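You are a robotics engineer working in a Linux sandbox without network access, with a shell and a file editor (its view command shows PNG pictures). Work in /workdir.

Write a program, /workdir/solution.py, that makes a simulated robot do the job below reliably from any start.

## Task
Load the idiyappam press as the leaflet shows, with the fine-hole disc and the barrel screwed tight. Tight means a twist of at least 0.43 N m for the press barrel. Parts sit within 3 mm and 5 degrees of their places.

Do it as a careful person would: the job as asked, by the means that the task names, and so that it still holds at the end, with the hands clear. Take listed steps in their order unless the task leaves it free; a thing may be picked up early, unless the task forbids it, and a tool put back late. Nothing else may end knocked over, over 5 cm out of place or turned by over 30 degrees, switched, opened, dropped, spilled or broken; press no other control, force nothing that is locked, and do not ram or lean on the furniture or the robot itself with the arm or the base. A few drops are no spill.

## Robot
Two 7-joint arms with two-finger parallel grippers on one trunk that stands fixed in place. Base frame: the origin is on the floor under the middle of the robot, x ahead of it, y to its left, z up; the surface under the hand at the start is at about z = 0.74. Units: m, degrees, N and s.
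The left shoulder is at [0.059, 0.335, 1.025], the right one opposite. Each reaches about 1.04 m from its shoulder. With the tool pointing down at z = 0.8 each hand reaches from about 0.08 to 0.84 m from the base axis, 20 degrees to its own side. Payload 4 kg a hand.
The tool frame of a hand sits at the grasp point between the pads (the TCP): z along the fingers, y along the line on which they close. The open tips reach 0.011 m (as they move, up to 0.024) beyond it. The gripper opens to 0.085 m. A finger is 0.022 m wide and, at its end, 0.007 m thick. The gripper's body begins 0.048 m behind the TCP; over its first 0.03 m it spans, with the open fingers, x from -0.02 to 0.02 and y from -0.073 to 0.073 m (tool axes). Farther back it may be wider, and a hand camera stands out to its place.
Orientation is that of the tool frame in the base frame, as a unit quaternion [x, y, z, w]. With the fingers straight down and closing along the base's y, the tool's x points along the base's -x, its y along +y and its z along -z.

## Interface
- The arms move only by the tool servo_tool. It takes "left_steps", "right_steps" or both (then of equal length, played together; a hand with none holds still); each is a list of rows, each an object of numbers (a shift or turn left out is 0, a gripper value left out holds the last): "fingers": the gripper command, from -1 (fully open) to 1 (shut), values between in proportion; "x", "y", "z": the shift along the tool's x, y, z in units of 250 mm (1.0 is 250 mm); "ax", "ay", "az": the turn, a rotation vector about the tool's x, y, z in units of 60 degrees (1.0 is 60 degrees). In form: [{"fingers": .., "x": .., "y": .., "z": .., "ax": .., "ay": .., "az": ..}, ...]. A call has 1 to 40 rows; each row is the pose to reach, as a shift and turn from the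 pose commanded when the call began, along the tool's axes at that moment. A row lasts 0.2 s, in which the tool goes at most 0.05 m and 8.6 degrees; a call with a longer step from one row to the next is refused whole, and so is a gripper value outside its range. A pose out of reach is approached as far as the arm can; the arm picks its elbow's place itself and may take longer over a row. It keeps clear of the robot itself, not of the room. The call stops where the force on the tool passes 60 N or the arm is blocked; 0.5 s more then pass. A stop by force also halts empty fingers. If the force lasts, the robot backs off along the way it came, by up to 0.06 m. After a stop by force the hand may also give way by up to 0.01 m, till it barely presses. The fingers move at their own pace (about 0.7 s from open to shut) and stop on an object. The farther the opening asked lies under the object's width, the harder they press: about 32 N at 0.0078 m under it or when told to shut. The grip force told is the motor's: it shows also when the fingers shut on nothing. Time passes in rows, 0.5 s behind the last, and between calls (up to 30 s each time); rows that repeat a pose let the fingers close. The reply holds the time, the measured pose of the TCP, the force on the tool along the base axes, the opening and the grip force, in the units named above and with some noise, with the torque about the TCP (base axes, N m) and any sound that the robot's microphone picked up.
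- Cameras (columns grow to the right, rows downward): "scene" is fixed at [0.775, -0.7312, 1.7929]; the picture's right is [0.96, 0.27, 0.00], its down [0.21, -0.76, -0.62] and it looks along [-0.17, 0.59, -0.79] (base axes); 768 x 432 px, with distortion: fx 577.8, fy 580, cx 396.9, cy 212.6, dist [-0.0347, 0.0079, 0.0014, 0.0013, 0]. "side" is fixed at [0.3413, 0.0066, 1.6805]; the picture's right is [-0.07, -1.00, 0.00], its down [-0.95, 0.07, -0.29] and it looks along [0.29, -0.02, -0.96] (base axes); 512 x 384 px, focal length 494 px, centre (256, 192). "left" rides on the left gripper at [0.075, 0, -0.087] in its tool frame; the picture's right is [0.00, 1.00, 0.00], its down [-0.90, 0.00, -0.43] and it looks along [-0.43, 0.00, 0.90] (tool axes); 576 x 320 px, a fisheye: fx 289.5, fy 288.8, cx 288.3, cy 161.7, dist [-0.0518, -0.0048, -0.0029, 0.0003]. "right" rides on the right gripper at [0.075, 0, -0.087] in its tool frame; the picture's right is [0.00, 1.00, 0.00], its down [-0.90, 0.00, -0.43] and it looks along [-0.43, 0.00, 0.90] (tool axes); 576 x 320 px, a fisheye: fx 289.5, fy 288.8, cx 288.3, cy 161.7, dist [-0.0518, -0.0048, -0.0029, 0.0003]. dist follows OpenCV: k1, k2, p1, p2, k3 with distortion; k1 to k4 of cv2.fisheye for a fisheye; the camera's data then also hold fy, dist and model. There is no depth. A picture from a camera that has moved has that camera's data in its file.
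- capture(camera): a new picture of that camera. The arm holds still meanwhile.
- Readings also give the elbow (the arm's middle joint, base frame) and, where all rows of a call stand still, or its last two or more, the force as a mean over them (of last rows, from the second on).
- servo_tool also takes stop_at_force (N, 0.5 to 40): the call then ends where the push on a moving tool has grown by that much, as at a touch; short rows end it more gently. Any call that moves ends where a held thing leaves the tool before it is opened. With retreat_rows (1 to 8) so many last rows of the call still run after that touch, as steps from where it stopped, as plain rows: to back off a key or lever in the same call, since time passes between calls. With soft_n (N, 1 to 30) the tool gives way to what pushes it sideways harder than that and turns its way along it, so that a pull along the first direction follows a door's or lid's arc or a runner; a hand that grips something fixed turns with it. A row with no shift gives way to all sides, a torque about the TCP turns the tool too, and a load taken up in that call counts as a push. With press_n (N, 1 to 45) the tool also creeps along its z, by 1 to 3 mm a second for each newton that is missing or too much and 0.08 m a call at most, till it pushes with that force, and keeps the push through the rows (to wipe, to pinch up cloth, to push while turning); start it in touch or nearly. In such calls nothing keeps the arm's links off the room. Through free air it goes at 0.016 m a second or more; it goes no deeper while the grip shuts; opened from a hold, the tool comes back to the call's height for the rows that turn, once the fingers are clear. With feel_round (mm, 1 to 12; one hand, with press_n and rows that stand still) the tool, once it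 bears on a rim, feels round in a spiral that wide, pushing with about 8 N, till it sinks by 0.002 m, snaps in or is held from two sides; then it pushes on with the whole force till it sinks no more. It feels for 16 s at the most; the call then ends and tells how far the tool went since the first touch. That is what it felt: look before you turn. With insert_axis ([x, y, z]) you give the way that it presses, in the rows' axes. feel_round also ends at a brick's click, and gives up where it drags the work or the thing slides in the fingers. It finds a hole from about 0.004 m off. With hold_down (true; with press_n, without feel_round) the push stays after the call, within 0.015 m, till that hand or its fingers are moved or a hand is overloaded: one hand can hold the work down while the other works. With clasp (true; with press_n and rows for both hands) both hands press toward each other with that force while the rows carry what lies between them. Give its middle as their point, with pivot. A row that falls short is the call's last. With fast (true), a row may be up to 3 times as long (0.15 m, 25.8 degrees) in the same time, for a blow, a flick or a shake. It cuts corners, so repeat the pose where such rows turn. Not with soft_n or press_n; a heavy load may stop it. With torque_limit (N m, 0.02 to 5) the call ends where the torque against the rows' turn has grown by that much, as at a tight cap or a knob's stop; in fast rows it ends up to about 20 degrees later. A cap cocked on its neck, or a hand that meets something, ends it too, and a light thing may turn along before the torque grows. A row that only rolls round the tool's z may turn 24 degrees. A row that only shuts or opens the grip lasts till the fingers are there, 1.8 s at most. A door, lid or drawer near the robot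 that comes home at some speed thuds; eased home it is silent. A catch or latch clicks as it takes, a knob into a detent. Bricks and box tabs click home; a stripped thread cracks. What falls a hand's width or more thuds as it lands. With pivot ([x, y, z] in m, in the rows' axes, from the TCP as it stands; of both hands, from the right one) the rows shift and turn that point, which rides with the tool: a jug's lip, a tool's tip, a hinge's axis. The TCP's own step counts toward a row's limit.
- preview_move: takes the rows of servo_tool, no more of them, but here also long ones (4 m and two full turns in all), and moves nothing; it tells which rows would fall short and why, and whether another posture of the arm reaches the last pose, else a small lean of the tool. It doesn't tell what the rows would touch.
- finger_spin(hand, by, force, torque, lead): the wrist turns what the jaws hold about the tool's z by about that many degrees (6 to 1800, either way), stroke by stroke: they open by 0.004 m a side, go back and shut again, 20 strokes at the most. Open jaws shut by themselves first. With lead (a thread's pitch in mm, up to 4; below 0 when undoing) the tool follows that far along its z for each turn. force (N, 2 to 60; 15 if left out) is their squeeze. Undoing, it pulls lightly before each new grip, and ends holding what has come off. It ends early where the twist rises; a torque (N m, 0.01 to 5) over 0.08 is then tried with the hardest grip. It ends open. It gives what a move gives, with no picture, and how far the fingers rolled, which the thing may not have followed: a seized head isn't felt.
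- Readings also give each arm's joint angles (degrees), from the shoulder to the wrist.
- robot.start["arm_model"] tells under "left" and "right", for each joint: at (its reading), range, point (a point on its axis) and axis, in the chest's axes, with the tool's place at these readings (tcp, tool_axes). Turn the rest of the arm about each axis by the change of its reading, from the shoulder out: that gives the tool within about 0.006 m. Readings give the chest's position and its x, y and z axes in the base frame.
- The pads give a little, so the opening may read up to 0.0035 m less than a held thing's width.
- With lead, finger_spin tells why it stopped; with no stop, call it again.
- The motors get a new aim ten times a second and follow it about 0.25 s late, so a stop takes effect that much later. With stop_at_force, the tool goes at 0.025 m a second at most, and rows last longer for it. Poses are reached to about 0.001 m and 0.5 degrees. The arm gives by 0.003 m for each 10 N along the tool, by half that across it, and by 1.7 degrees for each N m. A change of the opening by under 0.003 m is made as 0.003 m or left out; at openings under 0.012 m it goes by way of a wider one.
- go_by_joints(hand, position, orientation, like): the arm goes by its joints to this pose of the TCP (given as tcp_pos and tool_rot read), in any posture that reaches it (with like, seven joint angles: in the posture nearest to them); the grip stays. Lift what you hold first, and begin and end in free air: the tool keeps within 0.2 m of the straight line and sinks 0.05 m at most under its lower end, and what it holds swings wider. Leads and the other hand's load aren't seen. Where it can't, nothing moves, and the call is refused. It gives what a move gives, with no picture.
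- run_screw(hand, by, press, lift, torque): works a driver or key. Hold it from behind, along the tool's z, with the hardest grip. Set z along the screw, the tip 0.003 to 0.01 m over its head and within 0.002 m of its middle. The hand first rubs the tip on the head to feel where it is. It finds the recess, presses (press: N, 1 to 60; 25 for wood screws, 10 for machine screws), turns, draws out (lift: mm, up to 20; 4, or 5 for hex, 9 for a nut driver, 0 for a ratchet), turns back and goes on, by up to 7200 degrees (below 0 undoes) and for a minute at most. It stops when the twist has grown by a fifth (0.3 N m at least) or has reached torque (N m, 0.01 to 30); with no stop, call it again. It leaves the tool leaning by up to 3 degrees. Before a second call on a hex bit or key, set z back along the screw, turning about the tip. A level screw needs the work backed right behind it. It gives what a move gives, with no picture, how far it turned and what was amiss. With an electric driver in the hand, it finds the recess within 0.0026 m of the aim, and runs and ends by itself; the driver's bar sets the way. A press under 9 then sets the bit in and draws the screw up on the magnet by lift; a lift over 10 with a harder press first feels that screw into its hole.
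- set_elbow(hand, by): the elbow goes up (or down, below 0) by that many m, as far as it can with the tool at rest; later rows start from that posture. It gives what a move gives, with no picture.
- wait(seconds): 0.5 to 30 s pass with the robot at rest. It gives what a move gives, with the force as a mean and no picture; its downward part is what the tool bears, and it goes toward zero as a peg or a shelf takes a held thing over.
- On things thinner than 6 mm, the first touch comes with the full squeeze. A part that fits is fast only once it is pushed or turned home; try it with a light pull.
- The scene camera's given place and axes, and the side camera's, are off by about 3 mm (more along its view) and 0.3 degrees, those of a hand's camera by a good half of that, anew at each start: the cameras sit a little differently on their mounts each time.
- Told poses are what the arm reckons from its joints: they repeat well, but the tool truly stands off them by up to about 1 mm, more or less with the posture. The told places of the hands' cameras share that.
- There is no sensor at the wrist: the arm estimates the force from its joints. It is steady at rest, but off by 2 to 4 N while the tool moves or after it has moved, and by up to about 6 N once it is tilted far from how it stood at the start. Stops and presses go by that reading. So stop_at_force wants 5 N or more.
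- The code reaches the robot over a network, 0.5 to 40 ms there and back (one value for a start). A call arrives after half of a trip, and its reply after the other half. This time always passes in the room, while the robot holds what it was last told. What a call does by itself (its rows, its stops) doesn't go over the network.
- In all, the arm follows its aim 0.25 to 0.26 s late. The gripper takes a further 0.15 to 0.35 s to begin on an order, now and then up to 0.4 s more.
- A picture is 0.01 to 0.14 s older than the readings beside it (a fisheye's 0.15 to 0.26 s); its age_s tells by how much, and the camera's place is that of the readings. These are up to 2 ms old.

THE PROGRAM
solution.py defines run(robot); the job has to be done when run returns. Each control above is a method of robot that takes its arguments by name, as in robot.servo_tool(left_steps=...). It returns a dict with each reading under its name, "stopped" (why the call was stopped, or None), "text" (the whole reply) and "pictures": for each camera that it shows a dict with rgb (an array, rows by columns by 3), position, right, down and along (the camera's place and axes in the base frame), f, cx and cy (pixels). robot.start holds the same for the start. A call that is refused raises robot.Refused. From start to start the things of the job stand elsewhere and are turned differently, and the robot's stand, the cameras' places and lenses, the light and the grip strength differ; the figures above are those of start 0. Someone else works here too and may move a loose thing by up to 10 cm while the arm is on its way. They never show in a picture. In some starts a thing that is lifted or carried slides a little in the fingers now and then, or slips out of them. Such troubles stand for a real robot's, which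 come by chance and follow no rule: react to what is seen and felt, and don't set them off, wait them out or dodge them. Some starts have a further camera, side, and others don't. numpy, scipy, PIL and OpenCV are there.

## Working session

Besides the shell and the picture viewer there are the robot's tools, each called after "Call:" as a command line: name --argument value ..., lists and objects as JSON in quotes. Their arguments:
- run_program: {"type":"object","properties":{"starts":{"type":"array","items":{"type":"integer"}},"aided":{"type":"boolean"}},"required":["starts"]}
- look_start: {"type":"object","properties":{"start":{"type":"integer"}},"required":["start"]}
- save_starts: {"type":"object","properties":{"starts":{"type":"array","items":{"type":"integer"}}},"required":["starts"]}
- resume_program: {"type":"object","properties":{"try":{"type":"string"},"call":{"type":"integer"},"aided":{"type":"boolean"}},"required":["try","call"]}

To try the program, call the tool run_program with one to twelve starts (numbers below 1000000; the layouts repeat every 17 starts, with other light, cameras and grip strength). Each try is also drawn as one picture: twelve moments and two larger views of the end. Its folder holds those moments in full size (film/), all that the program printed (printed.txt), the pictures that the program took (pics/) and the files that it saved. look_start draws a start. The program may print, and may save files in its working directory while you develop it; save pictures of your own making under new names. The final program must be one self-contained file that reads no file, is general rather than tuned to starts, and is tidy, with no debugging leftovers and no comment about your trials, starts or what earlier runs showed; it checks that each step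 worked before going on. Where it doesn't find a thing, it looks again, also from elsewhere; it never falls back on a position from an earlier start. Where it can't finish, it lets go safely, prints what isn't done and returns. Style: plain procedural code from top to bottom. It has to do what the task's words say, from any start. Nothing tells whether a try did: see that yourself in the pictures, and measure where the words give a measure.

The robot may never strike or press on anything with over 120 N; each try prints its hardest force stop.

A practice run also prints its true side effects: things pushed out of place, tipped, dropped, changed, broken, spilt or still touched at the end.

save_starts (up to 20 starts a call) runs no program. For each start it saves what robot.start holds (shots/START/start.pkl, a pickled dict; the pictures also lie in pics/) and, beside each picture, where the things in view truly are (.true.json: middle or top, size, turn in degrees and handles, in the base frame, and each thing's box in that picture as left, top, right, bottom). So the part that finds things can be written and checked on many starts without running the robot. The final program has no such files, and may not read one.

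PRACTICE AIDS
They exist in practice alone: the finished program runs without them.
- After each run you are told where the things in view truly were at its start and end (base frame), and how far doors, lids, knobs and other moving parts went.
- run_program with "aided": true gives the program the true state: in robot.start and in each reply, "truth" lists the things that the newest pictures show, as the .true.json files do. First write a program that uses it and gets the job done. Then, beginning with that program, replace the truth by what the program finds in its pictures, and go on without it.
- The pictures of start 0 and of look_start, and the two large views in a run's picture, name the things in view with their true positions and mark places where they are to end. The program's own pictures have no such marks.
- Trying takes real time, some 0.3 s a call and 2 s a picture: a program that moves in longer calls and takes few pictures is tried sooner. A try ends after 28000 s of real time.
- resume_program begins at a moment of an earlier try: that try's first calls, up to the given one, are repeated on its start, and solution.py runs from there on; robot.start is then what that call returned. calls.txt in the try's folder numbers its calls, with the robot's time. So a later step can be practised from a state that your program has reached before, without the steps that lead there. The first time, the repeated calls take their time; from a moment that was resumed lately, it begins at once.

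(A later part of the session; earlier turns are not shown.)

```bash
cd /workdir/dev && wc -l src/motion.py src/vision.py src/job.py && cat build.sh && cat src/job.py
```

```text
  135 src/motion.py
  194 src/vision.py
  861 src/job.py
 1190 total
#!/bin/bash
cd /workdir/dev/src; cat motion.py vision.py job.py hooks2.py $@ > /workdir/solution.py; python -m pyflakes /workdir/solution.py 2>/dev/null | head; python -c "exec(open('/workdir/solution.py').read())"

# ---------------------------------------------------------------- finding the parts

STANDING = np.eye(3)
LYING = np.array([[0.0, 0, 1], [1, 0, 0], [0, 1, 0]])
FLOORS = {'ring': (TABLE,), 'disc': (0.756, 0.743), 'barrel': (0.743,), 'dough': (0.743,), 'plunger': (0.743,), 'press': (0.747,)}
SURVEY = ((0.50, 0.12, 1.00), (0.63, 0.22, 1.04), (0.55, 0.28, 1.08), (0.60, 0.12, 1.10))
SEEN = 0.68


def look(hand):
    picture = dict(now['robot'].capture(camera=hand)['pictures'][hand])
    tool = measured(hand)
    picture['axes'] = np.array([picture['right'], picture['down'], picture['along']], float).T
    picture['position'] = picture['position'] + axes_of(tool) @ now['mount'][hand]
    if hand not in now['table colour']:
        strip = np.stack(np.meshgrid(np.linspace(0.42, 0.47, 8), np.linspace(-0.1, 0.2, 30) * SIDE[hand], [TABLE]), -1)
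        u, v = (w.round().astype(int).ravel() for w in project(picture, strip))
        height, width = picture['rgb'].shape[:2]
        now['table colour'][hand] = np.median(picture['rgb'][v.clip(0, height - 1), u.clip(0, width - 1)], 0)
    return prepare(picture, now['table colour'][hand], tool, float(reading(hand, 'finger_gap')))


def centre_of(part):
    return now['place'][part][0]


def tilt_of(part):
    return np.degrees(np.arccos(np.clip(now['place'][part][1][2, 2], -1, 1)))


def handles_of(part):
    return bearing(now['place'][part][1][:2, 0])


def top_of(part):
    return surface(part, *now['place'][part])[:, 2].max()


def foot_of(part):
    centre, axes = now['place'][part]
    return centre - axes[:, 2] * SHAPE[part]['height'] / 2


def stances(part):
    """The ways in which the part may rest, each as the height of its middle and its axes."""
    shape = SHAPE[part]
    ways = [(floor + shape['height'] / 2, STANDING) for floor in FLOORS[part]]
    if part in ('barrel', 'dough', 'plunger'):
        ways += [(0.742 + shape['side'], turned(yaw) @ LYING) for yaw in range(0, 180 if part == 'dough' else 360, 15)]
    return ways


def fallen(part):
    """Whether the part is off its feet: a roll on its side, or the disc askew or down on the table or tray."""
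    if part == 'disc':
        return tilt_of(part) > 7 or centre_of(part)[2] < 0.7505
    return tilt_of(part) > 45


def fine_disc(pictures, discs, close):
    """Of the discs seen, the one with the fine holes, as a list of one or none; the others are noted as spares."""
    def holes(disc):
        amounts = [fine_holes(picture, *disc[1:]) for picture in pictures]
        doubts = sum(np.linalg.norm((disc[1] - plain)[:2]) < 0.02 for plain in now['plain'])
        return min(amounts) if close else np.mean(amounts) - 0.1 * doubts
    best = max(discs, key=holes)
    if holes(best) < (0.11 if close else 0.09):
        now['plain'] += [best[1]] if close else []
        return []
    others = now['spares'] + [centre for score, centre, _ in discs if score > 0.85]
    now['spares'] = [centre for centre in others if np.linalg.norm((centre - best[1])[:2]) > 0.02]
    now['plain'] += now['spares'] if close else []
    return [best]


def recognise(pictures, part, reach, ways=None, rise=0.003):
    """Update the part's place from the pictures; tell whether it was seen within reach of its last place."""
    last_centre, last_axes = now['place'][part]
    ways = ways or [(last_centre[2], last_axes)]
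    others = [centre_of(other)[:2] for other in now['place'] if other not in (part, 'ring') and reach > 0.05]
    tip = 5 if part == 'disc' and len(pictures) == 2 and (len(ways) > 1 or fallen(part)) else 0
    rise = 0.0005 if part == 'dough' else rise
    found = []
    for _, centre, axes in search(pictures, part, ways, last_centre, reach)[:8]:
        lying, handled = axes[2, 2] < 0.5, 'handle' in SHAPE[part]
        turn = (3, 3, 5) if lying and handled else (tip, tip, 5 * (lying or handled))
        centre, axes = fit(pictures, part, centre, axes, slack((0.01, 0.01, rise), turn))
        score = match(pictures, part, centre, axes)
        least = SEEN - 0.13 * (lying and handled and reach < 0.05)
        if score > least and all(np.linalg.norm(centre[:2] - xy) > 0.02 for xy in others):
            found.append((score, centre, axes))
    if found and part == 'disc':
        found = fine_disc(pictures, found, reach < 0.05)
    if found:
        now['place'][part] = max(found, key=lambda item: item[0])[1:]
        now['pictures'] = pictures
    return bool(found)


def bare_places(pictures, radius):
    """Places within the hands' reach where the pictures show nothing but table this far round."""
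    places = np.stack(np.meshgrid(np.arange(0.39, 0.7, 0.02), np.arange(-0.34, 0.35, 0.02)), -1).reshape(-1, 2)
    patch = np.vstack([circle(share * radius, TABLE, 20) for share in (0.3, 0.65, 1)])
    values = np.array([colours_at(picture, np.c_[places, np.zeros(len(places))][:, None] + patch) for picture in pictures])
    clear = values[..., CLEAR] > 0.5
    other = clear & ((np.abs(values[..., GOLD]) > 0.25) | (np.abs(values[..., WHITE]) > 0.55))
    return places[np.mean(other.any(0) | ~clear.any(0), 1) < 0.04]


def survey():
    """Find all the parts and the free room on the table."""
    pictures, parts = [], ('plunger', 'barrel', 'dough', 'ring', 'disc')
    for hand in SIDE:
        take_posture(hand, pose_of((0.52, 0.17 * SIDE[hand]), 1.0, 0))
    for x, y, z in SURVEY:
        for hand in SIDE:
            move(hand, pose_of((x, y * SIDE[hand]), z, 0), gap=OPEN)
            pictures.append(look(hand))
        for part in parts:
            if len(pictures) >= 4 and part not in now['place']:
                now['place'][part] = np.array([0.6, 0.0, TABLE]), STANDING
                if not recognise(pictures[-4:], part, 0.45, stances(part)[:1]):
                    del now['place'][part]
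        if len(now['place']) == len(parts):
            now['bare'] = bare_places(pictures[:4], 0.04)
            return
    raise RuntimeError('not found: ' + ', '.join(part for part in parts if part not in now['place']))


def hunt(hand, part):
    """Look round the part's last place from several sides."""
    last = centre_of(part)
    pictures = []
    for dx, dy, z, reach in ((0.02, -0.03, 0.97, 0), (-0.02, 0.06, 1.0, 0.14), (0.04, -0.06, 1.02, 0.2),
                             (-0.08, 0.0, 1.05, 0.3), (0.0, 0.12, 1.08, 0.4), (0.0, -0.12, 1.08, 0.4)):
        xy = np.clip(last[0] + dx, 0.45, 0.66), last[1] + dy
        travel(hand, pose_of(xy, z, 10 * SIDE[hand]))
        pictures = pictures[-1:] + [look(hand)]
        if reach and recognise(pictures, part, reach, stances(part)):
            return
    raise RuntimeError(f'the {part} is not to be found')


def view(hand, part, yaw, gap=None, aside=(0.0, 0.0)):
    """Take a picture from where the camera looks nearly straight down on the part."""
    xy = centre_of(part)[:2] + 0.035 * heading(yaw) + aside
    travel(hand, pose_of(xy, max(0.885, top_of(part) + 0.05), yaw), gap)
    return look(hand)


def find(hand, part, yaw=None, gap=None):
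    for _ in range(4):
        picture = view(hand, part, grasp_pose(hand, part)[3] if yaw is None else yaw, gap)
        if recognise([picture], part, 0.015):
            return picture
        hunt(hand, part)
    raise RuntimeError(f'the {part} cannot be made out')


def calibrate(hand, yaws):
    """Work out how the hand's camera sits on its mount from views of the ring out of opposite directions."""
    make_way(hand)
    for _ in range(3):
        find(hand, 'ring', yaws[0], OPEN)
        centre = np.r_[centre_of('ring')[:2], TABLE + 0.011]
        rows, places = [], []
        for yaw, aside in ((yaws[0], 0.06), (yaws[0], -0.06), (yaws[1], 0.06), (yaws[1], -0.06)):
            travel(hand, pose_of(centre[:2] + 0.03 * heading(yaw) + aside * heading(yaw + 90), 0.83, yaw), height=0.83)
            picture = look(hand)
            seen = fit([picture], 'ring', centre, STANDING, slack((0.01, 0.01, 0)), (8, 6, 4, 3, 2, 1.5, 1.2, 1.2))[0]
            sight = seen - picture['position']
            onto_table = np.eye(3)[:2] - np.outer(sight[:2] / sight[2], UP)
            rows.append(np.hstack([np.eye(2), -onto_table @ axes_of(measured(hand))]))
            places.append(seen[:2])
        solution = np.linalg.lstsq(np.vstack(rows), np.concatenate(places), rcond=None)[0]
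        if np.abs(np.vstack(rows) @ solution - np.concatenate(places)).max() < 0.001:
            now['mount'][hand] = now['mount'][hand] + solution[2:]
            now['place']['ring'] = np.r_[solution[:2], centre[2]], STANDING
            return
    raise RuntimeError(f'the {hand} camera cannot be checked')


# ---------------------------------------------------------------- keeping clear of things

GRIP = {
    'ring': dict(depth=-0.0015, open=OPEN, shut=0.0, width=0.058, yaw=30, hand=None),
    'disc': dict(depth=-0.0165, open=0.070, shut=0.044, width=0.049, yaw=80, hand='left'),
    'barrel': dict(depth=0.017, open=0.080, shut=0.0, width=0.050, yaw=60, hand='left'),
    'dough': dict(depth=0.0075, open=0.045, shut=None, width=0.03495, yaw=30, hand='right'),
    'plunger': dict(depth=0.017, open=0.075, shut=0.0, width=0.042, yaw=60, hand='right'),
}
HANDLE_OFFSET = 32
CARRY_HEIGHT = 0.764


def surface(part, centre, axes):
    shape = SHAPE[part]
    heights = np.linspace(-0.5, 0.5, 2 + int(shape['height'] / 0.02)) * shape['height']
    points = [circle(shape['side'], z, 16) for z in heights]
    if 'handle' in shape:
        points += [circle(0.006, x, 4)[:, ::-1] + shape['handle'] * UP for x in np.linspace(-0.075, 0.075, 16)]
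    return centre + np.vstack(points) @ axes.T


def obstacles(*left_out):
    clouds = [surface(part, *place) for part, place in now['place'].items() if part not in left_out]
    return np.vstack(clouds + [surface('disc', spare, STANDING) for spare in now['spares']] + [np.zeros((1, 3))])


def room(pose, gap, points, held=None):
    """Least distance of the points from the hand coming down to this pose, and from the part that it carries."""
    x, y, z = ((points - pose[:3]) @ axes_of(pose)).T
    y, tip = np.abs(y), tip_length(gap)
    boxes = ((0.0, 0.011, gap / 2 + 0.012, tip), (0.0, 0.02, gap / 2 + 0.033, tip - 0.042),
             (0.0, 0.022, 0.064 + gap / 9, -0.048), (0.03, 0.07, 0.04, -0.065))
    least = min(np.linalg.norm(np.maximum([np.abs(x - middle) - half_x, y - half_y, z - end], 0), axis=0).min()
                for middle, half_x, half_y, end in boxes)
    if held:
        offset, frame = now['held']
        x, y, z = ((points - pose[:3] - axes_of(pose) @ offset) @ axes_of(pose) @ frame).T
        least = min(least, np.hypot(x, y).min() - SHAPE[held]['side'])
        if 'handle' in SHAPE[held]:
            beyond = [np.abs(x) - 0.075, np.abs(y) - 0.006, SHAPE[held]['handle'] - 0.03 - z]
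            least = min(least, np.linalg.norm(np.maximum(beyond, 0), axis=0).min())
    return least


def pinch_yaw(xy):
    """A heading at which the fingers get down beside a disc that lies flat: along a tray's edge and clear of the parts."""
    offsets, points = now['bare'] - xy, obstacles('disc')
    free = bearing(np.exp(-np.linalg.norm(offsets, axis=1) / 0.02) @ unit(offsets))
    yaws = free + 45 * now['misses'] + np.array([0, 20, -20, 40, -40, 60, -60, 90])
    return max(yaws, key=lambda yaw: min(room(pose_of(xy, 0.76, yaw), GRIP['disc']['open'], points), 0.003))


def grasp_pose(hand, part, near_yaw=None):
    """The way of taking the part that leaves the hand most room."""
    centre, axes = now['place'][part]
    grip, shape = GRIP[part], SHAPE[part]
    wanted = grip['yaw'] * SIDE[hand] if near_yaw is None else near_yaw
    middle = np.clip(centre[2], 0.766, 0.770) if part == 'dough' else centre[2]
    if fallen(part) and tilt_of(part) > 7 + 4 * now['misses']:
        yaws = bearing(-axes[:2, 2]) + np.arange(-720, 721, 360 if 'handle' in shape else 180)
        poses = [pose_of(centre[:2] + 0.006 * (unit(axes[:2, 2]) if part == 'disc' else -heading(yaw)), 0.771, yaw)
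                 for yaw in yaws if -30 <= yaw * SIDE[hand] <= 330]
    else:
        yaws = wanted + np.arange(-180, 181, 10)
        if fallen(part):
            yaws = pinch_yaw(centre[:2]) + np.arange(-1080, 1081, 180)
        if 'handle' in shape:
            yaws = handles_of(part) + np.add.outer(np.arange(-540, 541, 180), [-HANDLE_OFFSET, HANDLE_OFFSET]).ravel()
        poses = [pose_of(centre, middle + shape['height'] / 2 - grip['depth'], yaw) for yaw in yaws if 0 <= yaw * SIDE[hand] <= 290]
    points = obstacles(part)
    weight = 0.00005 if near_yaw is None else 0.0002
    return max((in_reach(hand, pose) for pose in poses),
               key=lambda pose: min(room(pose, grip['open'], points), 0.018) - weight * abs(pose[3] - wanted))


def travel(hand, goal, gap=None, height=0.885):
    """Go up, across and down to the goal."""
    start = now['aim'][hand]
    height = max([height] + [top_of(part) + 0.045 for part in now['place'] if top_of(part) > 0.87])
    height += 0.075 if now['held'] else 0
    if start[2] < height - 0.002:
        move(hand, in_reach(hand, pose_of(start, height, start[3])))
    tuck_elbow(hand)
    for _ in range(3):
        turn = goal[3] - now['aim'][hand][3]
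        if abs(turn) > 60 and not np.any(now['aim'][hand][4:].round()):
            glide(hand, shifted(hand, dyaw=np.clip(turn, -120, 120)), spin=110)
            tuck_elbow(hand)
    if goal[2] < height:
        glide(hand, in_reach(hand, pose_of(goal, height, goal[3])), gap=gap)
    move(hand, in_reach(hand, goal), gap=gap)


def parked(hand):
    return pose_of((0.42, 0.32 * SIDE[hand]), 0.98, 30 * SIDE[hand])


def make_way(hand):
    """Take the other hand out of this one's way."""
    other = 'right' if hand == 'left' else 'left'
    if np.linalg.norm((now['aim'][other] - parked(other))[:3]) > 0.01:
        travel(other, parked(other))


def hand_for(part):
    y = centre_of(part)[1]
    hand = GRIP[part]['hand']
    if hand is None or y * SIDE[hand] < -0.12:
        hand = 'left' if y > 0 else 'right'
    make_way(hand)
    return hand


# ---------------------------------------------------------------- picking and carrying

SWING_YAW = {'left': 50, 'right': -80}


def set_dough_gap(hand):
    """Set the fingers a little under the dough's width, so that they slide on to it without squeezing.

    They stop on a coarse grid of openings, which shifts when they go by way of a narrow one.
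    """
    wanted = GRIP['dough']['width']
    for between in (0.044,) + (0.0, 0.003, 0.006) * 4:
        fingers(hand, between)
        fingers(hand, 0.044)
        gap = fingers(hand, wanted)
        if abs(gap - wanted) < 0.00042 and abs(fingers(hand, gap + 0.001) - gap) < 0.0003:
            return True
< truncated lines 322-517 >
...else [now['source']])
    points, yaw = obstacles(part), now['aim'][hand][3]
    for xy in sorted(places, key=lambda xy: np.linalg.norm(xy - foot_of(part)[:2])):
        if room(holding_pose(hand, part, xy, TABLE, yaw), GRIP[part]['width'] + 0.016, points, part) > 0.008:
            return xy
    return foot_of(part)[:2]


def put_down(hand, part):
    """Stand the part down, if the fingers still have it, and let go."""
    for _ in range(3):
        if not now['held']:
            break
        now['grip'] = now['held']
        xy = free_place(hand, part)
        if np.linalg.norm(xy - foot_of(part)[:2]) < 0.008 or carry(hand, part, xy, now['aim'][hand][3]):
            break
    if now['held']:
        foot = foot_of(part)
        move(hand, holding_pose(hand, part, foot[:2], min(foot[2] + 0.002, CARRY_HEIGHT), now['aim'][hand][3]), 0.03)
        lower(hand, part, foot[:2], TABLE - 0.002 if part != 'dough' else TABLE + 0.001, 0.015)
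    now['place'][part] = np.r_[now['aim'][hand][:2], FLOORS[part][-1] + SHAPE[part]['height'] / 2], turned(handles_of(part))
    release(hand, GRIP[part]['width'] + 0.016)


def sideways(xy, z, yaw, lean, back=0.0):
    """A pose with the fingers swung up toward the level, the camera above them."""
    return pose_of(xy + back * heading(yaw), z, yaw, -lean * heading(yaw))


def stand_up(hand, part):
    """Swing the hand over with the part that it has taken lying, and set that on its foot."""
    points, yaw = obstacles(part), SWING_YAW[hand]
    places = [np.array([x, y * SIDE[hand]]) for x in (0.41, 0.44) for y in (0.14, 0.16, 0.18)]
    xy = max(places, key=lambda xy: min(room(sideways(xy, 0.78, yaw, 80, -0.03), OPEN, points), 0.04) - 0.1 * abs(xy[1]))
    now['place'][part] = np.r_[xy, TABLE + SHAPE[part]['height'] / 2], STANDING
    move(hand, in_reach(hand, pose_of(now['aim'][hand], 0.9, now['aim'][hand][3])), 0.08)
    travel(hand, pose_of(xy, 0.9, yaw))
    for z, lean in ((0.88, 45), (0.86, 65), (centre_of(part)[2] + 0.035, 80)):
        move(hand, sideways(xy, z, yaw, lean), 0.06)
        tuck_elbow(hand)
    touch_down(hand, sideways(xy, centre_of(part)[2] + 0.009, yaw, 80), 0.015)
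    fingers(hand, GRIP[part]['width'] + 0.025)
    for z, lean in ((now['aim'][hand][2] + 0.005, 80), (0.88, 45), (0.9, 0)):
        move(hand, sideways(xy, z, yaw, lean, 0.06), 0.05)


# ---------------------------------------------------------------- putting one part into another

def yaw_over(hand, part, target):
    if part != 'plunger':
        return GRIP[part]['yaw'] * SIDE[hand]
    own = bearing((DOWN @ now['held'][1])[:2, 0])
    return nearest(handles_of(target) - own, 90 * SIDE[hand], 180)


def beside(target, yaw):
    return centre_of(target)[:2] + (0.105 if target == 'press' else 0.085) * heading(yaw)


def ring_hangs_on_barrel():
    centre, axes = now['place']['barrel']
    return match(now['pictures'], 'ring', centre - 0.0485 * axes[:, 2], axes) > 0.25


def bring_over(hand, part, target):
    """Bring the held part's foot just over the target's mouth."""
    for _ in range(3):
        centre = centre_of(target)
        mouth = top_of(target) + (0.011 if part == 'disc' else 0.008)
        yaw = yaw_over(hand, part, target)
        if not (carry(hand, part, beside(target, yaw), yaw) and shift_held(hand, part, beside(target, yaw), mouth, yaw)
                and shift_held(hand, part, centre[:2] + 0.055 * heading(yaw), mouth, yaw)):
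            return False
        if recognise(now['pictures'], target, 0.012, rise=0.0) or (part == 'barrel' and ring_hangs_on_barrel()):
            return move(hand, holding_pose(hand, part, centre_of(target), mouth, yaw_over(hand, part, target)), 0.05)
        if not recognise(now['pictures'], target, 0.07, rise=0.0):
            hunt(hand, target)
        centre_of(target)[2] = centre[2]
        if not still_held(hand, part):
            return False
    return False


def foot_seen_below(hand, part, z):
    """Whether the held part has slid in the fingers so that its foot is below z after all."""
    held, place = now['held'], now['place'][part]
    still_held(hand, part)
    below = bool(now['held']) and foot_of(part)[2] < z
    now['held'], now['place'][part] = held, place
    return below


def insert(hand, part, target, deepest, deep_enough):
    """Lower the held part into the target; where it lands on the rim, try a little aside and measure again."""
    for attempt in range(4):
        if not bring_over(hand, part, target):
            return False
        above = now['aim'][hand].copy()
        tries = 6 if attempt or part == 'barrel' else 0
        for aside in [np.zeros(3)] + list(circle(0.001 * (1 + attempt / 2), 0, 6)[:tries]):
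            move(hand, above + np.r_[aside, 0, 0, 0], 0.03)
            foot = lower(hand, part, centre_of(target)[:2] + aside[:2], deepest, 0.005 if part == 'disc' else 0.01)
            if foot < deep_enough or foot_seen_below(hand, part, deep_enough):
                return True
            move(hand, pose_of(now['aim'][hand], above[2], above[3], above[4:]), 0.03)
        if not shift_held(hand, part, beside(target, above[3]), foot_of(part)[2], above[3]):
            return False
    return False


def load(part, target, deepest, deep_enough, is_in):
    """Put the part into the target and see that it is there; give the hand that did it."""
    for _ in range(14):
        hand = hand_for(part)
        pick(hand, part)
        if insert(hand, part, target, deepest, deep_enough):
            glide(hand, shifted(hand, 0.001))
            now['place'][part] = np.r_[centre_of(target)[:2], deepest + SHAPE[part]['height'] / 2], turned(handles_of(part))
            release(hand, GRIP[part]['width'] + (0.018 if 'handle' in SHAPE[part] else 0.008))
        else:
            put_down(hand, part)
        if np.linalg.norm((centre_of(part) - centre_of(target))[:2]) < 0.04 and is_in(hand):
            return hand
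        hunt(hand, part)
    raise RuntimeError(f'the {part} does not go into the {target}')


def disc_is_in(hand):
    picture = find(hand, 'ring', GRIP['disc']['yaw'] * SIDE[hand])
    seat = np.r_[centre_of('ring')[:2], TABLE + 0.005]
    now['place']['ring'] = np.r_[seat[:2], TABLE + 0.011], STANDING
    return np.median(colours_at(picture, seat + circle(0.01, 0, 24))[..., GOLD]) > 0.4 and fine_holes(picture, seat, STANDING) > 0.12


def dough_is_in(hand):
    picture = view(hand, 'press', now['aim'][hand][3])
    top = np.r_[centre_of('press')[:2], TABLE + 0.058]
    values = colours_at(picture, top + circle(0.006, 0, 24))
    return np.median(values[..., WHITE]) > -0.16 and np.median(values[..., GOLD]) < 0.55


def stands_in(hand, part, target, z):
    """Whether the part stands in the target's middle with its own middle at this height."""
    last = now['place'][part]
    now['place'][part] = np.r_[centre_of(target)[:2], z], last[1]
    across = heading(handles_of(part) + 90)
    pictures = [view(hand, part, now['aim'][hand][3], aside=side * 0.07 * across) for side in (-1, 1)]
    if recognise(pictures, part, 0.008):
        off = centre_of(part) - np.r_[centre_of(target)[:2], z]
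        if np.linalg.norm(off[:2]) < 0.004 and abs(off[2]) < 0.0055:
            return True
    now['place'][part] = last
    return False


# ---------------------------------------------------------------- screwing the barrel down

SCREW_OFFSET = 48
SIDEWAYS_JOINTS = (0, 35, 0, 125, 90, -60, -15)
SEATED = TABLE + 0.0535


def grip_barrel(depth):
    """Take the barrel's top with the left hand, the fingers just behind its handles."""
    for _ in range(4):
        yaw = nearest(handles_of('press') - SCREW_OFFSET, 200, 180)
        travel('left', pose_of(centre_of('press'), 0.88, yaw), 0.07, height=0.88)
        if not recognise([look('left')], 'press', 0.015, rise=0.0):
            z = centre_of('press')[2]
            hunt('left', 'press')
            centre_of('press')[2] = z
            continue
        yaw = nearest(handles_of('press') - SCREW_OFFSET, yaw, 180)
        move('left', pose_of(centre_of('press'), 0.87, yaw))
        if move('left', pose_of(centre_of('press'), top_of('press') - depth, yaw), stop_at_force=10):
            if abs(fingers('left', 0) - GRIP['barrel']['width']) < 0.003:
                return
        release('left', 0.07)
    raise RuntimeError('the barrel cannot be gripped for screwing')


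def let_go_of_barrel(z):
    tool = measured('left')
    play('left', [shifted('left', 0.005)] * 4, 0.066)
    now['place']['press'] = np.r_[tool[:2], z], turned(tool[3] + SCREW_OFFSET)
    move('left', pose_of(tool, 0.88, tool[3]), 0.1)


def run_down(least):
    """Turn the barrel down its thread by at least so many degrees, pressing so that the table holds the ring."""
    total = 0.0
    for _ in range(10):
        grip_barrel(0.028)
        turn = now['aim']['left'][3] - 90
        glide('left', shifted('left', dyaw=-turn), spin=60, press_n=20)
        total += turn
        sunk = measured('left')[2] - 0.017
        let_go_of_barrel(np.clip(sunk, SEATED, SEATED + 0.007))
        if total > least and sunk < SEATED + 0.0018:
            return


def turn_tight():
    """Turn the gripped barrel in small steps; give the greatest twist that was held."""
    twists = []
    play('left', [shifted('left')] * 6, press_n=20)
    for _ in range(14):
        play('left', [shifted('left', dyaw=-2.0)] * 3, press_n=20)
        twists.append(reading('left', 'moment')[2])
        if len(twists) > 1 and np.mean(twists[-2:]) > 0.85:
            break
    glide('left', shifted('left', dyaw=2.0 * max(twists[-1], 0)))
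    return np.convolve(twists, [0.5, 0.5], 'valid').max()


def tighten(spot):
    """Hold the ring with the right hand and turn the barrel with the left; give the twist reached."""
    grip_barrel(0.019)
    xy = now['aim']['left'][:2] if np.linalg.norm(now['aim']['left'][:2] - spot) < 0.03 else spot
    move('left', pose_of(xy, now['aim']['left'][2], 266), 0.04)
    ring = measured('left')[:2]
    approach = [sideways(ring, z, -100, 65, back) for z, back in ((0.95, 0.2), (0.8, 0.09), (0.763, 0.05))]
    fingers('right', OPEN)
    take_posture('right', approach[0], SIDEWAYS_JOINTS)
    move('right', approach[1])
    move('right', approach[2], 0.05)
    twist = 0.0
    if move('right', sideways(ring, 0.762, -100, 65, 0.005), stop_at_force=10) and fingers('right', 0) > 0.054:
        twist = turn_tight()
    let_go_of_barrel(SEATED)
    fingers('right', OPEN)
    move('right', approach[2], 0.05)
    move('right', approach[1])
    move('right', approach[0])
    take_posture('right', parked('right'))
    return twist


# ---------------------------------------------------------------- the steps of the leaflet

def work_spot():
    """A bare piece of the table that both hands reach well."""
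    places = [np.array([0.45, y]) for y in np.linspace(-0.04, 0.04, 5)]
    return max(places, key=lambda xy: np.sum(np.linalg.norm(now['bare'] - xy, axis=1) < 0.045) - 50 * abs(xy[1]))


def set_ring():
    spot = work_spot()
    for _ in range(10):
        if np.linalg.norm(centre_of('ring')[:2] - spot) < 0.015:
            centre_of('ring')[2] = TABLE + 0.011
            return
        hand = hand_for('ring')
        pick(hand, 'ring')
        if carry(hand, 'ring', spot, now['aim'][hand][3]):
            lower(hand, 'ring', spot, TABLE - 0.003)
            now['place']['ring'] = np.r_[spot, TABLE + 0.011], STANDING
            release(hand, OPEN)
        else:
            put_down(hand, 'ring')
        find(hand, 'ring', now['aim'][hand][3])
    raise RuntimeError('the ring does not get to the work place')


def check_cameras():
    calibrate('right', (-210, -30))
    calibrate('left', (260, 80))
    set_ring()


def load_disc():
    load('disc', 'ring', TABLE + 0.02, TABLE + 0.03, disc_is_in)
    del now['place']['disc']
    set_ring()


def load_barrel():
    load('barrel', 'ring', TABLE + 0.006, TABLE + 0.018, lambda hand: stands_in(hand, 'barrel', 'ring', TABLE + 0.0595))
    centre, axes = now['place'].pop('barrel')
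    now['place']['press'] = np.r_[centre[:2], TABLE + 0.0595], axes
    del now['place']['ring']


def screw_barrel():
    make_way('left')
    for degrees, enough in ((1170, 0.65), (170, 0.6), (340, 0.52)):
        run_down(degrees)
        if tighten(work_spot()) > enough:
            return
    raise RuntimeError('the barrel does not get tight')


def load_dough():
    load('dough', 'press', TABLE + 0.078, TABLE + 0.096, dough_is_in)
    del now['place']['dough']


def plunger_is_in(hand):
    return stands_in(hand, 'plunger', 'press', TABLE + 0.1065)


def load_plunger():
    """Rest the plunger on the dough and turn its handles into line with the barrel's."""
    hand = load('plunger', 'press', TABLE + 0.0595, TABLE + 0.07, plunger_is_in)
    for _ in range(4):
        now['place']['press'] = fit(now['pictures'], 'press', *now['place']['press'], slack((0.001, 0.001, 0), (0, 0, 2)))
        askew = nearest(handles_of('press') - handles_of('plunger'), 0, 180)
        if abs(askew) < 2:
            return
        pose = grasp_pose(hand, 'plunger', now['aim'][hand][3])
        travel(hand, pose_of(pose, top_of('plunger') + 0.03, pose[3]), GRIP['plunger']['open'], top_of('plunger') + 0.03)
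        if close_on(hand, 'plunger', pose):
            glide(hand, shifted(hand, 0.001, askew))
            now['place']['plunger'] = centre_of('plunger'), turned(handles_of('plunger') + askew)
        release(hand, 0.06)
        if not plunger_is_in(hand):
            break
    raise RuntimeError("the plunger does not rest in line with the barrel's handles")


def clear_hands():
    """Let go of everything and take both hands away."""
    if now['held']:
        put_down(*now['holder'])
    for hand in sorted(now['aim'], key=lambda hand: -now['aim'][hand][2]):
        pose = now['aim'][hand]
        if pose[2] < 0.86:
            fingers(hand, min(reading(hand, 'finger_gap') + 0.016, OPEN))
            move(hand, pose - np.r_[0.06 * axes_of(pose)[:, 2], 0, 0, 0], 0.05)
        travel(hand, parked(hand))


STEPS = (('finding the parts', survey), ('setting out the ring', set_ring), ('checking the cameras', check_cameras),
         ('laying the fine-hole disc in the ring', load_disc), ('setting the barrel in the ring', load_barrel),
         ('screwing the barrel tight', screw_barrel), ('putting in the dough', load_dough),
         ('resting the plunger on the dough', load_plunger))


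def run(robot):
    now.update(robot=robot, reply=robot.start, aim={}, place={}, spares=[], plain=[], misses=0, held=None,
               mount={hand: np.zeros(3) for hand in SIDE})
    now['table colour'] = {}
    for number, (_, step) in enumerate(STEPS):
        try:
            step()
        except (RuntimeError, robot.Refused) as reason:
            print(f'Stopped: {reason}. Not done: ' + '; '.join(name for name, _ in STEPS[number:]) + '.')
            break
    else:
        print('The press is loaded.')
    clear_hands()
```

```bash
cd /workdir/dev && sed -n 318,522p src/job.py
```

```text
def slide_on_dough(hand, pose):
    """Go down over the dough in short steps as long as it gives way easily; tell whether that got deep enough."""
    start = now['aim'][hand].copy()
    if not (move(hand, shifted(hand, 0.012)) and set_dough_gap(hand) and move(hand, start, 0.05)):
        return False
    forces = []
    for step in np.linspace(start, pose, 17)[1:]:
        glide(hand, step, 0.008)
        forces.append(reading(hand, 'contact_force')[2])
        if forces[-1] - np.mean(forces[:3]) > 5.2:
            break
    return measured(hand)[2] - tip_length(GRIP['dough']['width']) < centre_of('dough')[2] + 0.002


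def pinch_up_disc(hand, pose):
    """Feel for the ground beside a fallen disc and shut the fingertips along it."""
    fingers(hand, 0.056)
    touch_down(hand, pose_of(pose, 0.757, pose[3], pose[4:]), 0.005)
    now['aim'][hand][2] = measured(hand)[2]
    if now['aim'][hand][2] - tip_length(0.056) > centre_of('disc')[2] + 0.005:
        return 0.0
    glide(hand, shifted(hand, 0.001))
    return fingers(hand, GRIP['disc']['shut'])


def close_on(hand, part, pose):
    grip = GRIP[part]
    if part == 'dough':
        return slide_on_dough(hand, pose)
    if part == 'disc' and fallen(part):
        gap = pinch_up_disc(hand, pose)
    elif move(hand, pose, stop_at_force=8) or fallen(part):
        gap = fingers(hand, grip['shut'])
    else:
        return False
    return abs(gap - grip['width']) < 0.003


def pick(hand, part):
    """Take the part by its top; where it has fallen over, set it upright first."""
    grip = GRIP[part]
    now['misses'] = 0
    for _ in range(12):
        above = find(hand, part, gap=grip['open'])
        pose = grasp_pose(hand, part)
        travel(hand, pose_of(pose, top_of(part) + 0.033, pose[3]), grip['open'])
        if not recognise([above, look(hand)], part, 0.008):
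            hunt(hand, part)
            continue
        pose = grasp_pose(hand, part, pose[3])
        if fallen(part) and abs(pose[3] - now['aim'][hand][3]) > 15:
            travel(hand, pose_of(pose, top_of(part) + 0.033, pose[3]))
        move(hand, in_reach(hand, pose_of(pose, top_of(part) + 0.03, pose[3])))
        now['source'] = centre_of(part)[:2]
        lying = tilt_of(part) > 45
        if not (close_on(hand, part, pose) and (lying or take_hold(hand, part))):
            now['misses'] += 1
            release(hand, grip['open'])
        elif lying:
            stand_up(hand, part)
        elif part == 'disc' and tilt_of(part) > 7:
            now['source'] = None
            put_down(hand, part)
        else:
            return
        hunt(hand, part)
    raise RuntimeError(f'the {part} cannot be picked up')


def take_hold(hand, part):
    """Note how the part sits in the fingers, which have centred it between them, and check that."""
    centre, axes = now['place'][part]
    tool = measured(hand)
    offset, frame = axes_of(tool).T @ (centre - tool[:3]), axes_of(tool).T @ axes
    frame = Rotation.align_vectors([unit(frame[:, 2] * [1, 0, 1])], [frame[:, 2]])[0].as_matrix() @ frame
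    now['grip'] = now['held'] = offset * [1, 0, 1], frame
    now['holder'] = hand, part
    return still_held(hand, part)


def likeliest_hold(picture, part, tool):
    """Of the ways in which the part may have slid, tipped and turned in the fingers, the one that the picture shows."""
    frame, (offset, turn) = axes_of(tool), now['grip']
    long, handled = SHAPE[part]['height'] > 0.05, 'handle' in SHAPE[part]
    slides, shifts, tips = (values.ravel() for values in np.meshgrid(
        np.arange(0, 0.04 if long else 0.005, 0.002), np.arange(-3, 4) * 0.003 if handled else [0.0],
        np.arange(-30, 31, 3) if long else [0]))
    tipped = Rotation.from_rotvec(np.outer(tips, [0, 1, 0]), degrees=True).as_matrix()
    centres = tool[:3] + (tipped @ (offset + np.c_[shifts, 0 * shifts, slides])[..., None])[..., 0] @ frame.T
    axes = frame @ tipped @ turn
    cost = 2 * slides + 10 * abs(shifts) + 0.004 * abs(tips)
    kept = np.argsort(cost - match([picture], part, centres, axes, handles=False))[:250]
    kept, twists = (values.ravel() for values in np.meshgrid(kept, np.arange(-28, 29, 4) if handled else [0]))
    axes = axes[kept] @ turned(twists)
    best = np.argmax(match([picture], part, centres[kept], axes) - cost[kept] - 0.004 * abs(twists))
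    return centres[kept[best]], axes[best]


def still_held(hand, part):
    """Measure how the part now sits in the fingers; tell whether it can be carried on."""
    picture, tool = look(hand), measured(hand)
    frame, (offset, turn) = axes_of(tool), now['grip']
    give = slack((0.002, 0.002, 0.002), (0.5, 2, 3) if 'handle' in SHAPE[part] else (0.3, 1, 0), frame)
    starts = (tool[:3] + frame @ offset, frame @ turn), likeliest_hold(picture, part, tool)
    fits = [fit([picture], part, *start, give, (3, 2, 1.5, 1.2, 1.2, 1.2)) for start in starts]
    scores = [match([picture], part, *place) for place in fits]
    centre, axes = fits[int(scores[1] > scores[0] + 0.04)]
    now['pictures'] = [picture]
    seen = max(scores) > (0.35 if part == 'dough' else 0.55)
    felt = reading(hand, 'finger_gap') > GRIP[part]['width'] - 0.003
    if not felt or not (seen or 'handle' in SHAPE[part]):
        now['held'] = None
        return False
    if seen:
        now['held'] = frame.T @ (centre - tool[:3]), frame.T @ axes
    now['place'][part] = tool[:3] + frame @ now['held'][0], frame @ now['held'][1]
    return now['held'][0][2] - offset[2] < 0.011 and now['held'][1][:, 2] @ turn[:, 2] > np.cos(np.radians(9))


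def holding_pose(hand, part, xy, z, yaw):
    """The hand's pose that sets the held part upright with its foot at this place."""
    offset, frame = now['held']
    axis = axes_of(pose_of(xy, z, yaw)) @ frame[:, 2]
    lean = np.degrees(np.arctan2(axis[:2], axis[2]))
    pose = pose_of(xy, z, yaw, lean if np.linalg.norm(lean) > 0.7 else (0, 0))
    pose[:3] -= axes_of(pose) @ (offset - frame[:, 2] * SHAPE[part]['height'] / 2)
    return in_reach(hand, pose)


def route(hand, part, xy, z, yaw):
    """Waypoints (x, y, yaw) for the foot of the held part that lead round the other things."""
    start, goal = np.r_[foot_of(part)[:2], now['aim'][hand][3]], np.r_[xy, yaw]
    points, step = obstacles(part), 0.03 if SHAPE[part]['height'] > 0.05 else 0.06
    below = holding_pose(hand, part, xy, z, yaw)[2]
    shifts = sorted(((dx, dy) for dx in np.arange(-5, 6) * 0.03 for dy in np.arange(-5, 6) * 0.03), key=np.linalg.norm)
    best = None
    for shift in shifts:
        via = (start + goal) / 2 + np.r_[shift, 0]
        lengths = np.linalg.norm((via - start)[:2]), np.linalg.norm((goal - via)[:2])
        if not 0.38 < via[0] < 0.76 or (best and sum(lengths) > best[0]):
            continue
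        paths = [np.vstack([np.linspace(a, b, 1 + max(1, int(np.ceil(length / size))))[1:]
                            for a, b, length in ((start, via, lengths[0]), (via, goal, lengths[1]))]) for size in (0.01, step)]
        cramp = sum(max(0, 0.015 - room(pose_of(p, below, p[2]), GRIP[part]['width'], points, part)) for p in paths[0])
        if best is None or sum(lengths) + 10 * cramp < best[0]:
            best = sum(lengths) + 10 * cramp, paths[1]
    return best[1] if best else [goal]


def shift_held(hand, part, xy, z, yaw, speed=0.08):
    for _ in range(3):
        arrived = move(hand, holding_pose(hand, part, xy, z, yaw), speed)
        if not still_held(hand, part):
            return False
        if arrived:
            return True
    return False


def carry(hand, part, xy, yaw):
    """Carry the part low over the table, looking at it on the way."""
    z = CARRY_HEIGHT + (0.004 if part == 'disc' else 0)
    if foot_of(part)[2] > z + 0.03:
        z = max(foot_of(part)[2], 0.85)
    if not shift_held(hand, part, foot_of(part)[:2], z, now['aim'][hand][3], 0.04):
        return False
    return all(shift_held(hand, part, point[:2], z, point[2]) for point in route(hand, part, xy, z, yaw))


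def touch_down(hand, goal, speed):
    """Go down to the goal or until the tool bears on something."""
    for _ in range(2):
        before = reading(hand, 'contact_force')[2]
        if glide(hand, goal, speed, stop_at_force=5) or reading(hand, 'contact_force')[2] > before + 3:
            break


def lower(hand, part, xy, z, speed=0.01):
    """Lower the held part until it touches or its foot is at z; give the height that the foot has come to."""
    goal = holding_pose(hand, part, xy, z, now['aim'][hand][3])
    touch_down(hand, goal, speed)
    return z + measured(hand)[2] - goal[2]


def release(hand, gap, rise=0.045):
    fingers(hand, gap)
    now['held'] = None
    move(hand, in_reach(hand, shifted(hand, rise)), 0.06)


def free_place(hand, part):
    """The nearest level place with room for the held part and the hand."""
    places = list(now['bare']) + ([] if now['source'] is None else [now['source']])
    points, yaw = obstacles(part), now['aim'][hand][3]
    for xy in sorted(places, key=lambda xy: np.linalg.norm(xy - foot_of(part)[:2])):
        if room(holding_pose(hand, part, xy, TABLE, yaw), GRIP[part]['width'] + 0.016, points, part) > 0.008:
            return xy
    return foot_of(part)[:2]


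def put_down(hand, part):
    """Stand the part down, if the fingers still have it, and let go."""
    for _ in range(3):
        if not now['held']:
            break
```

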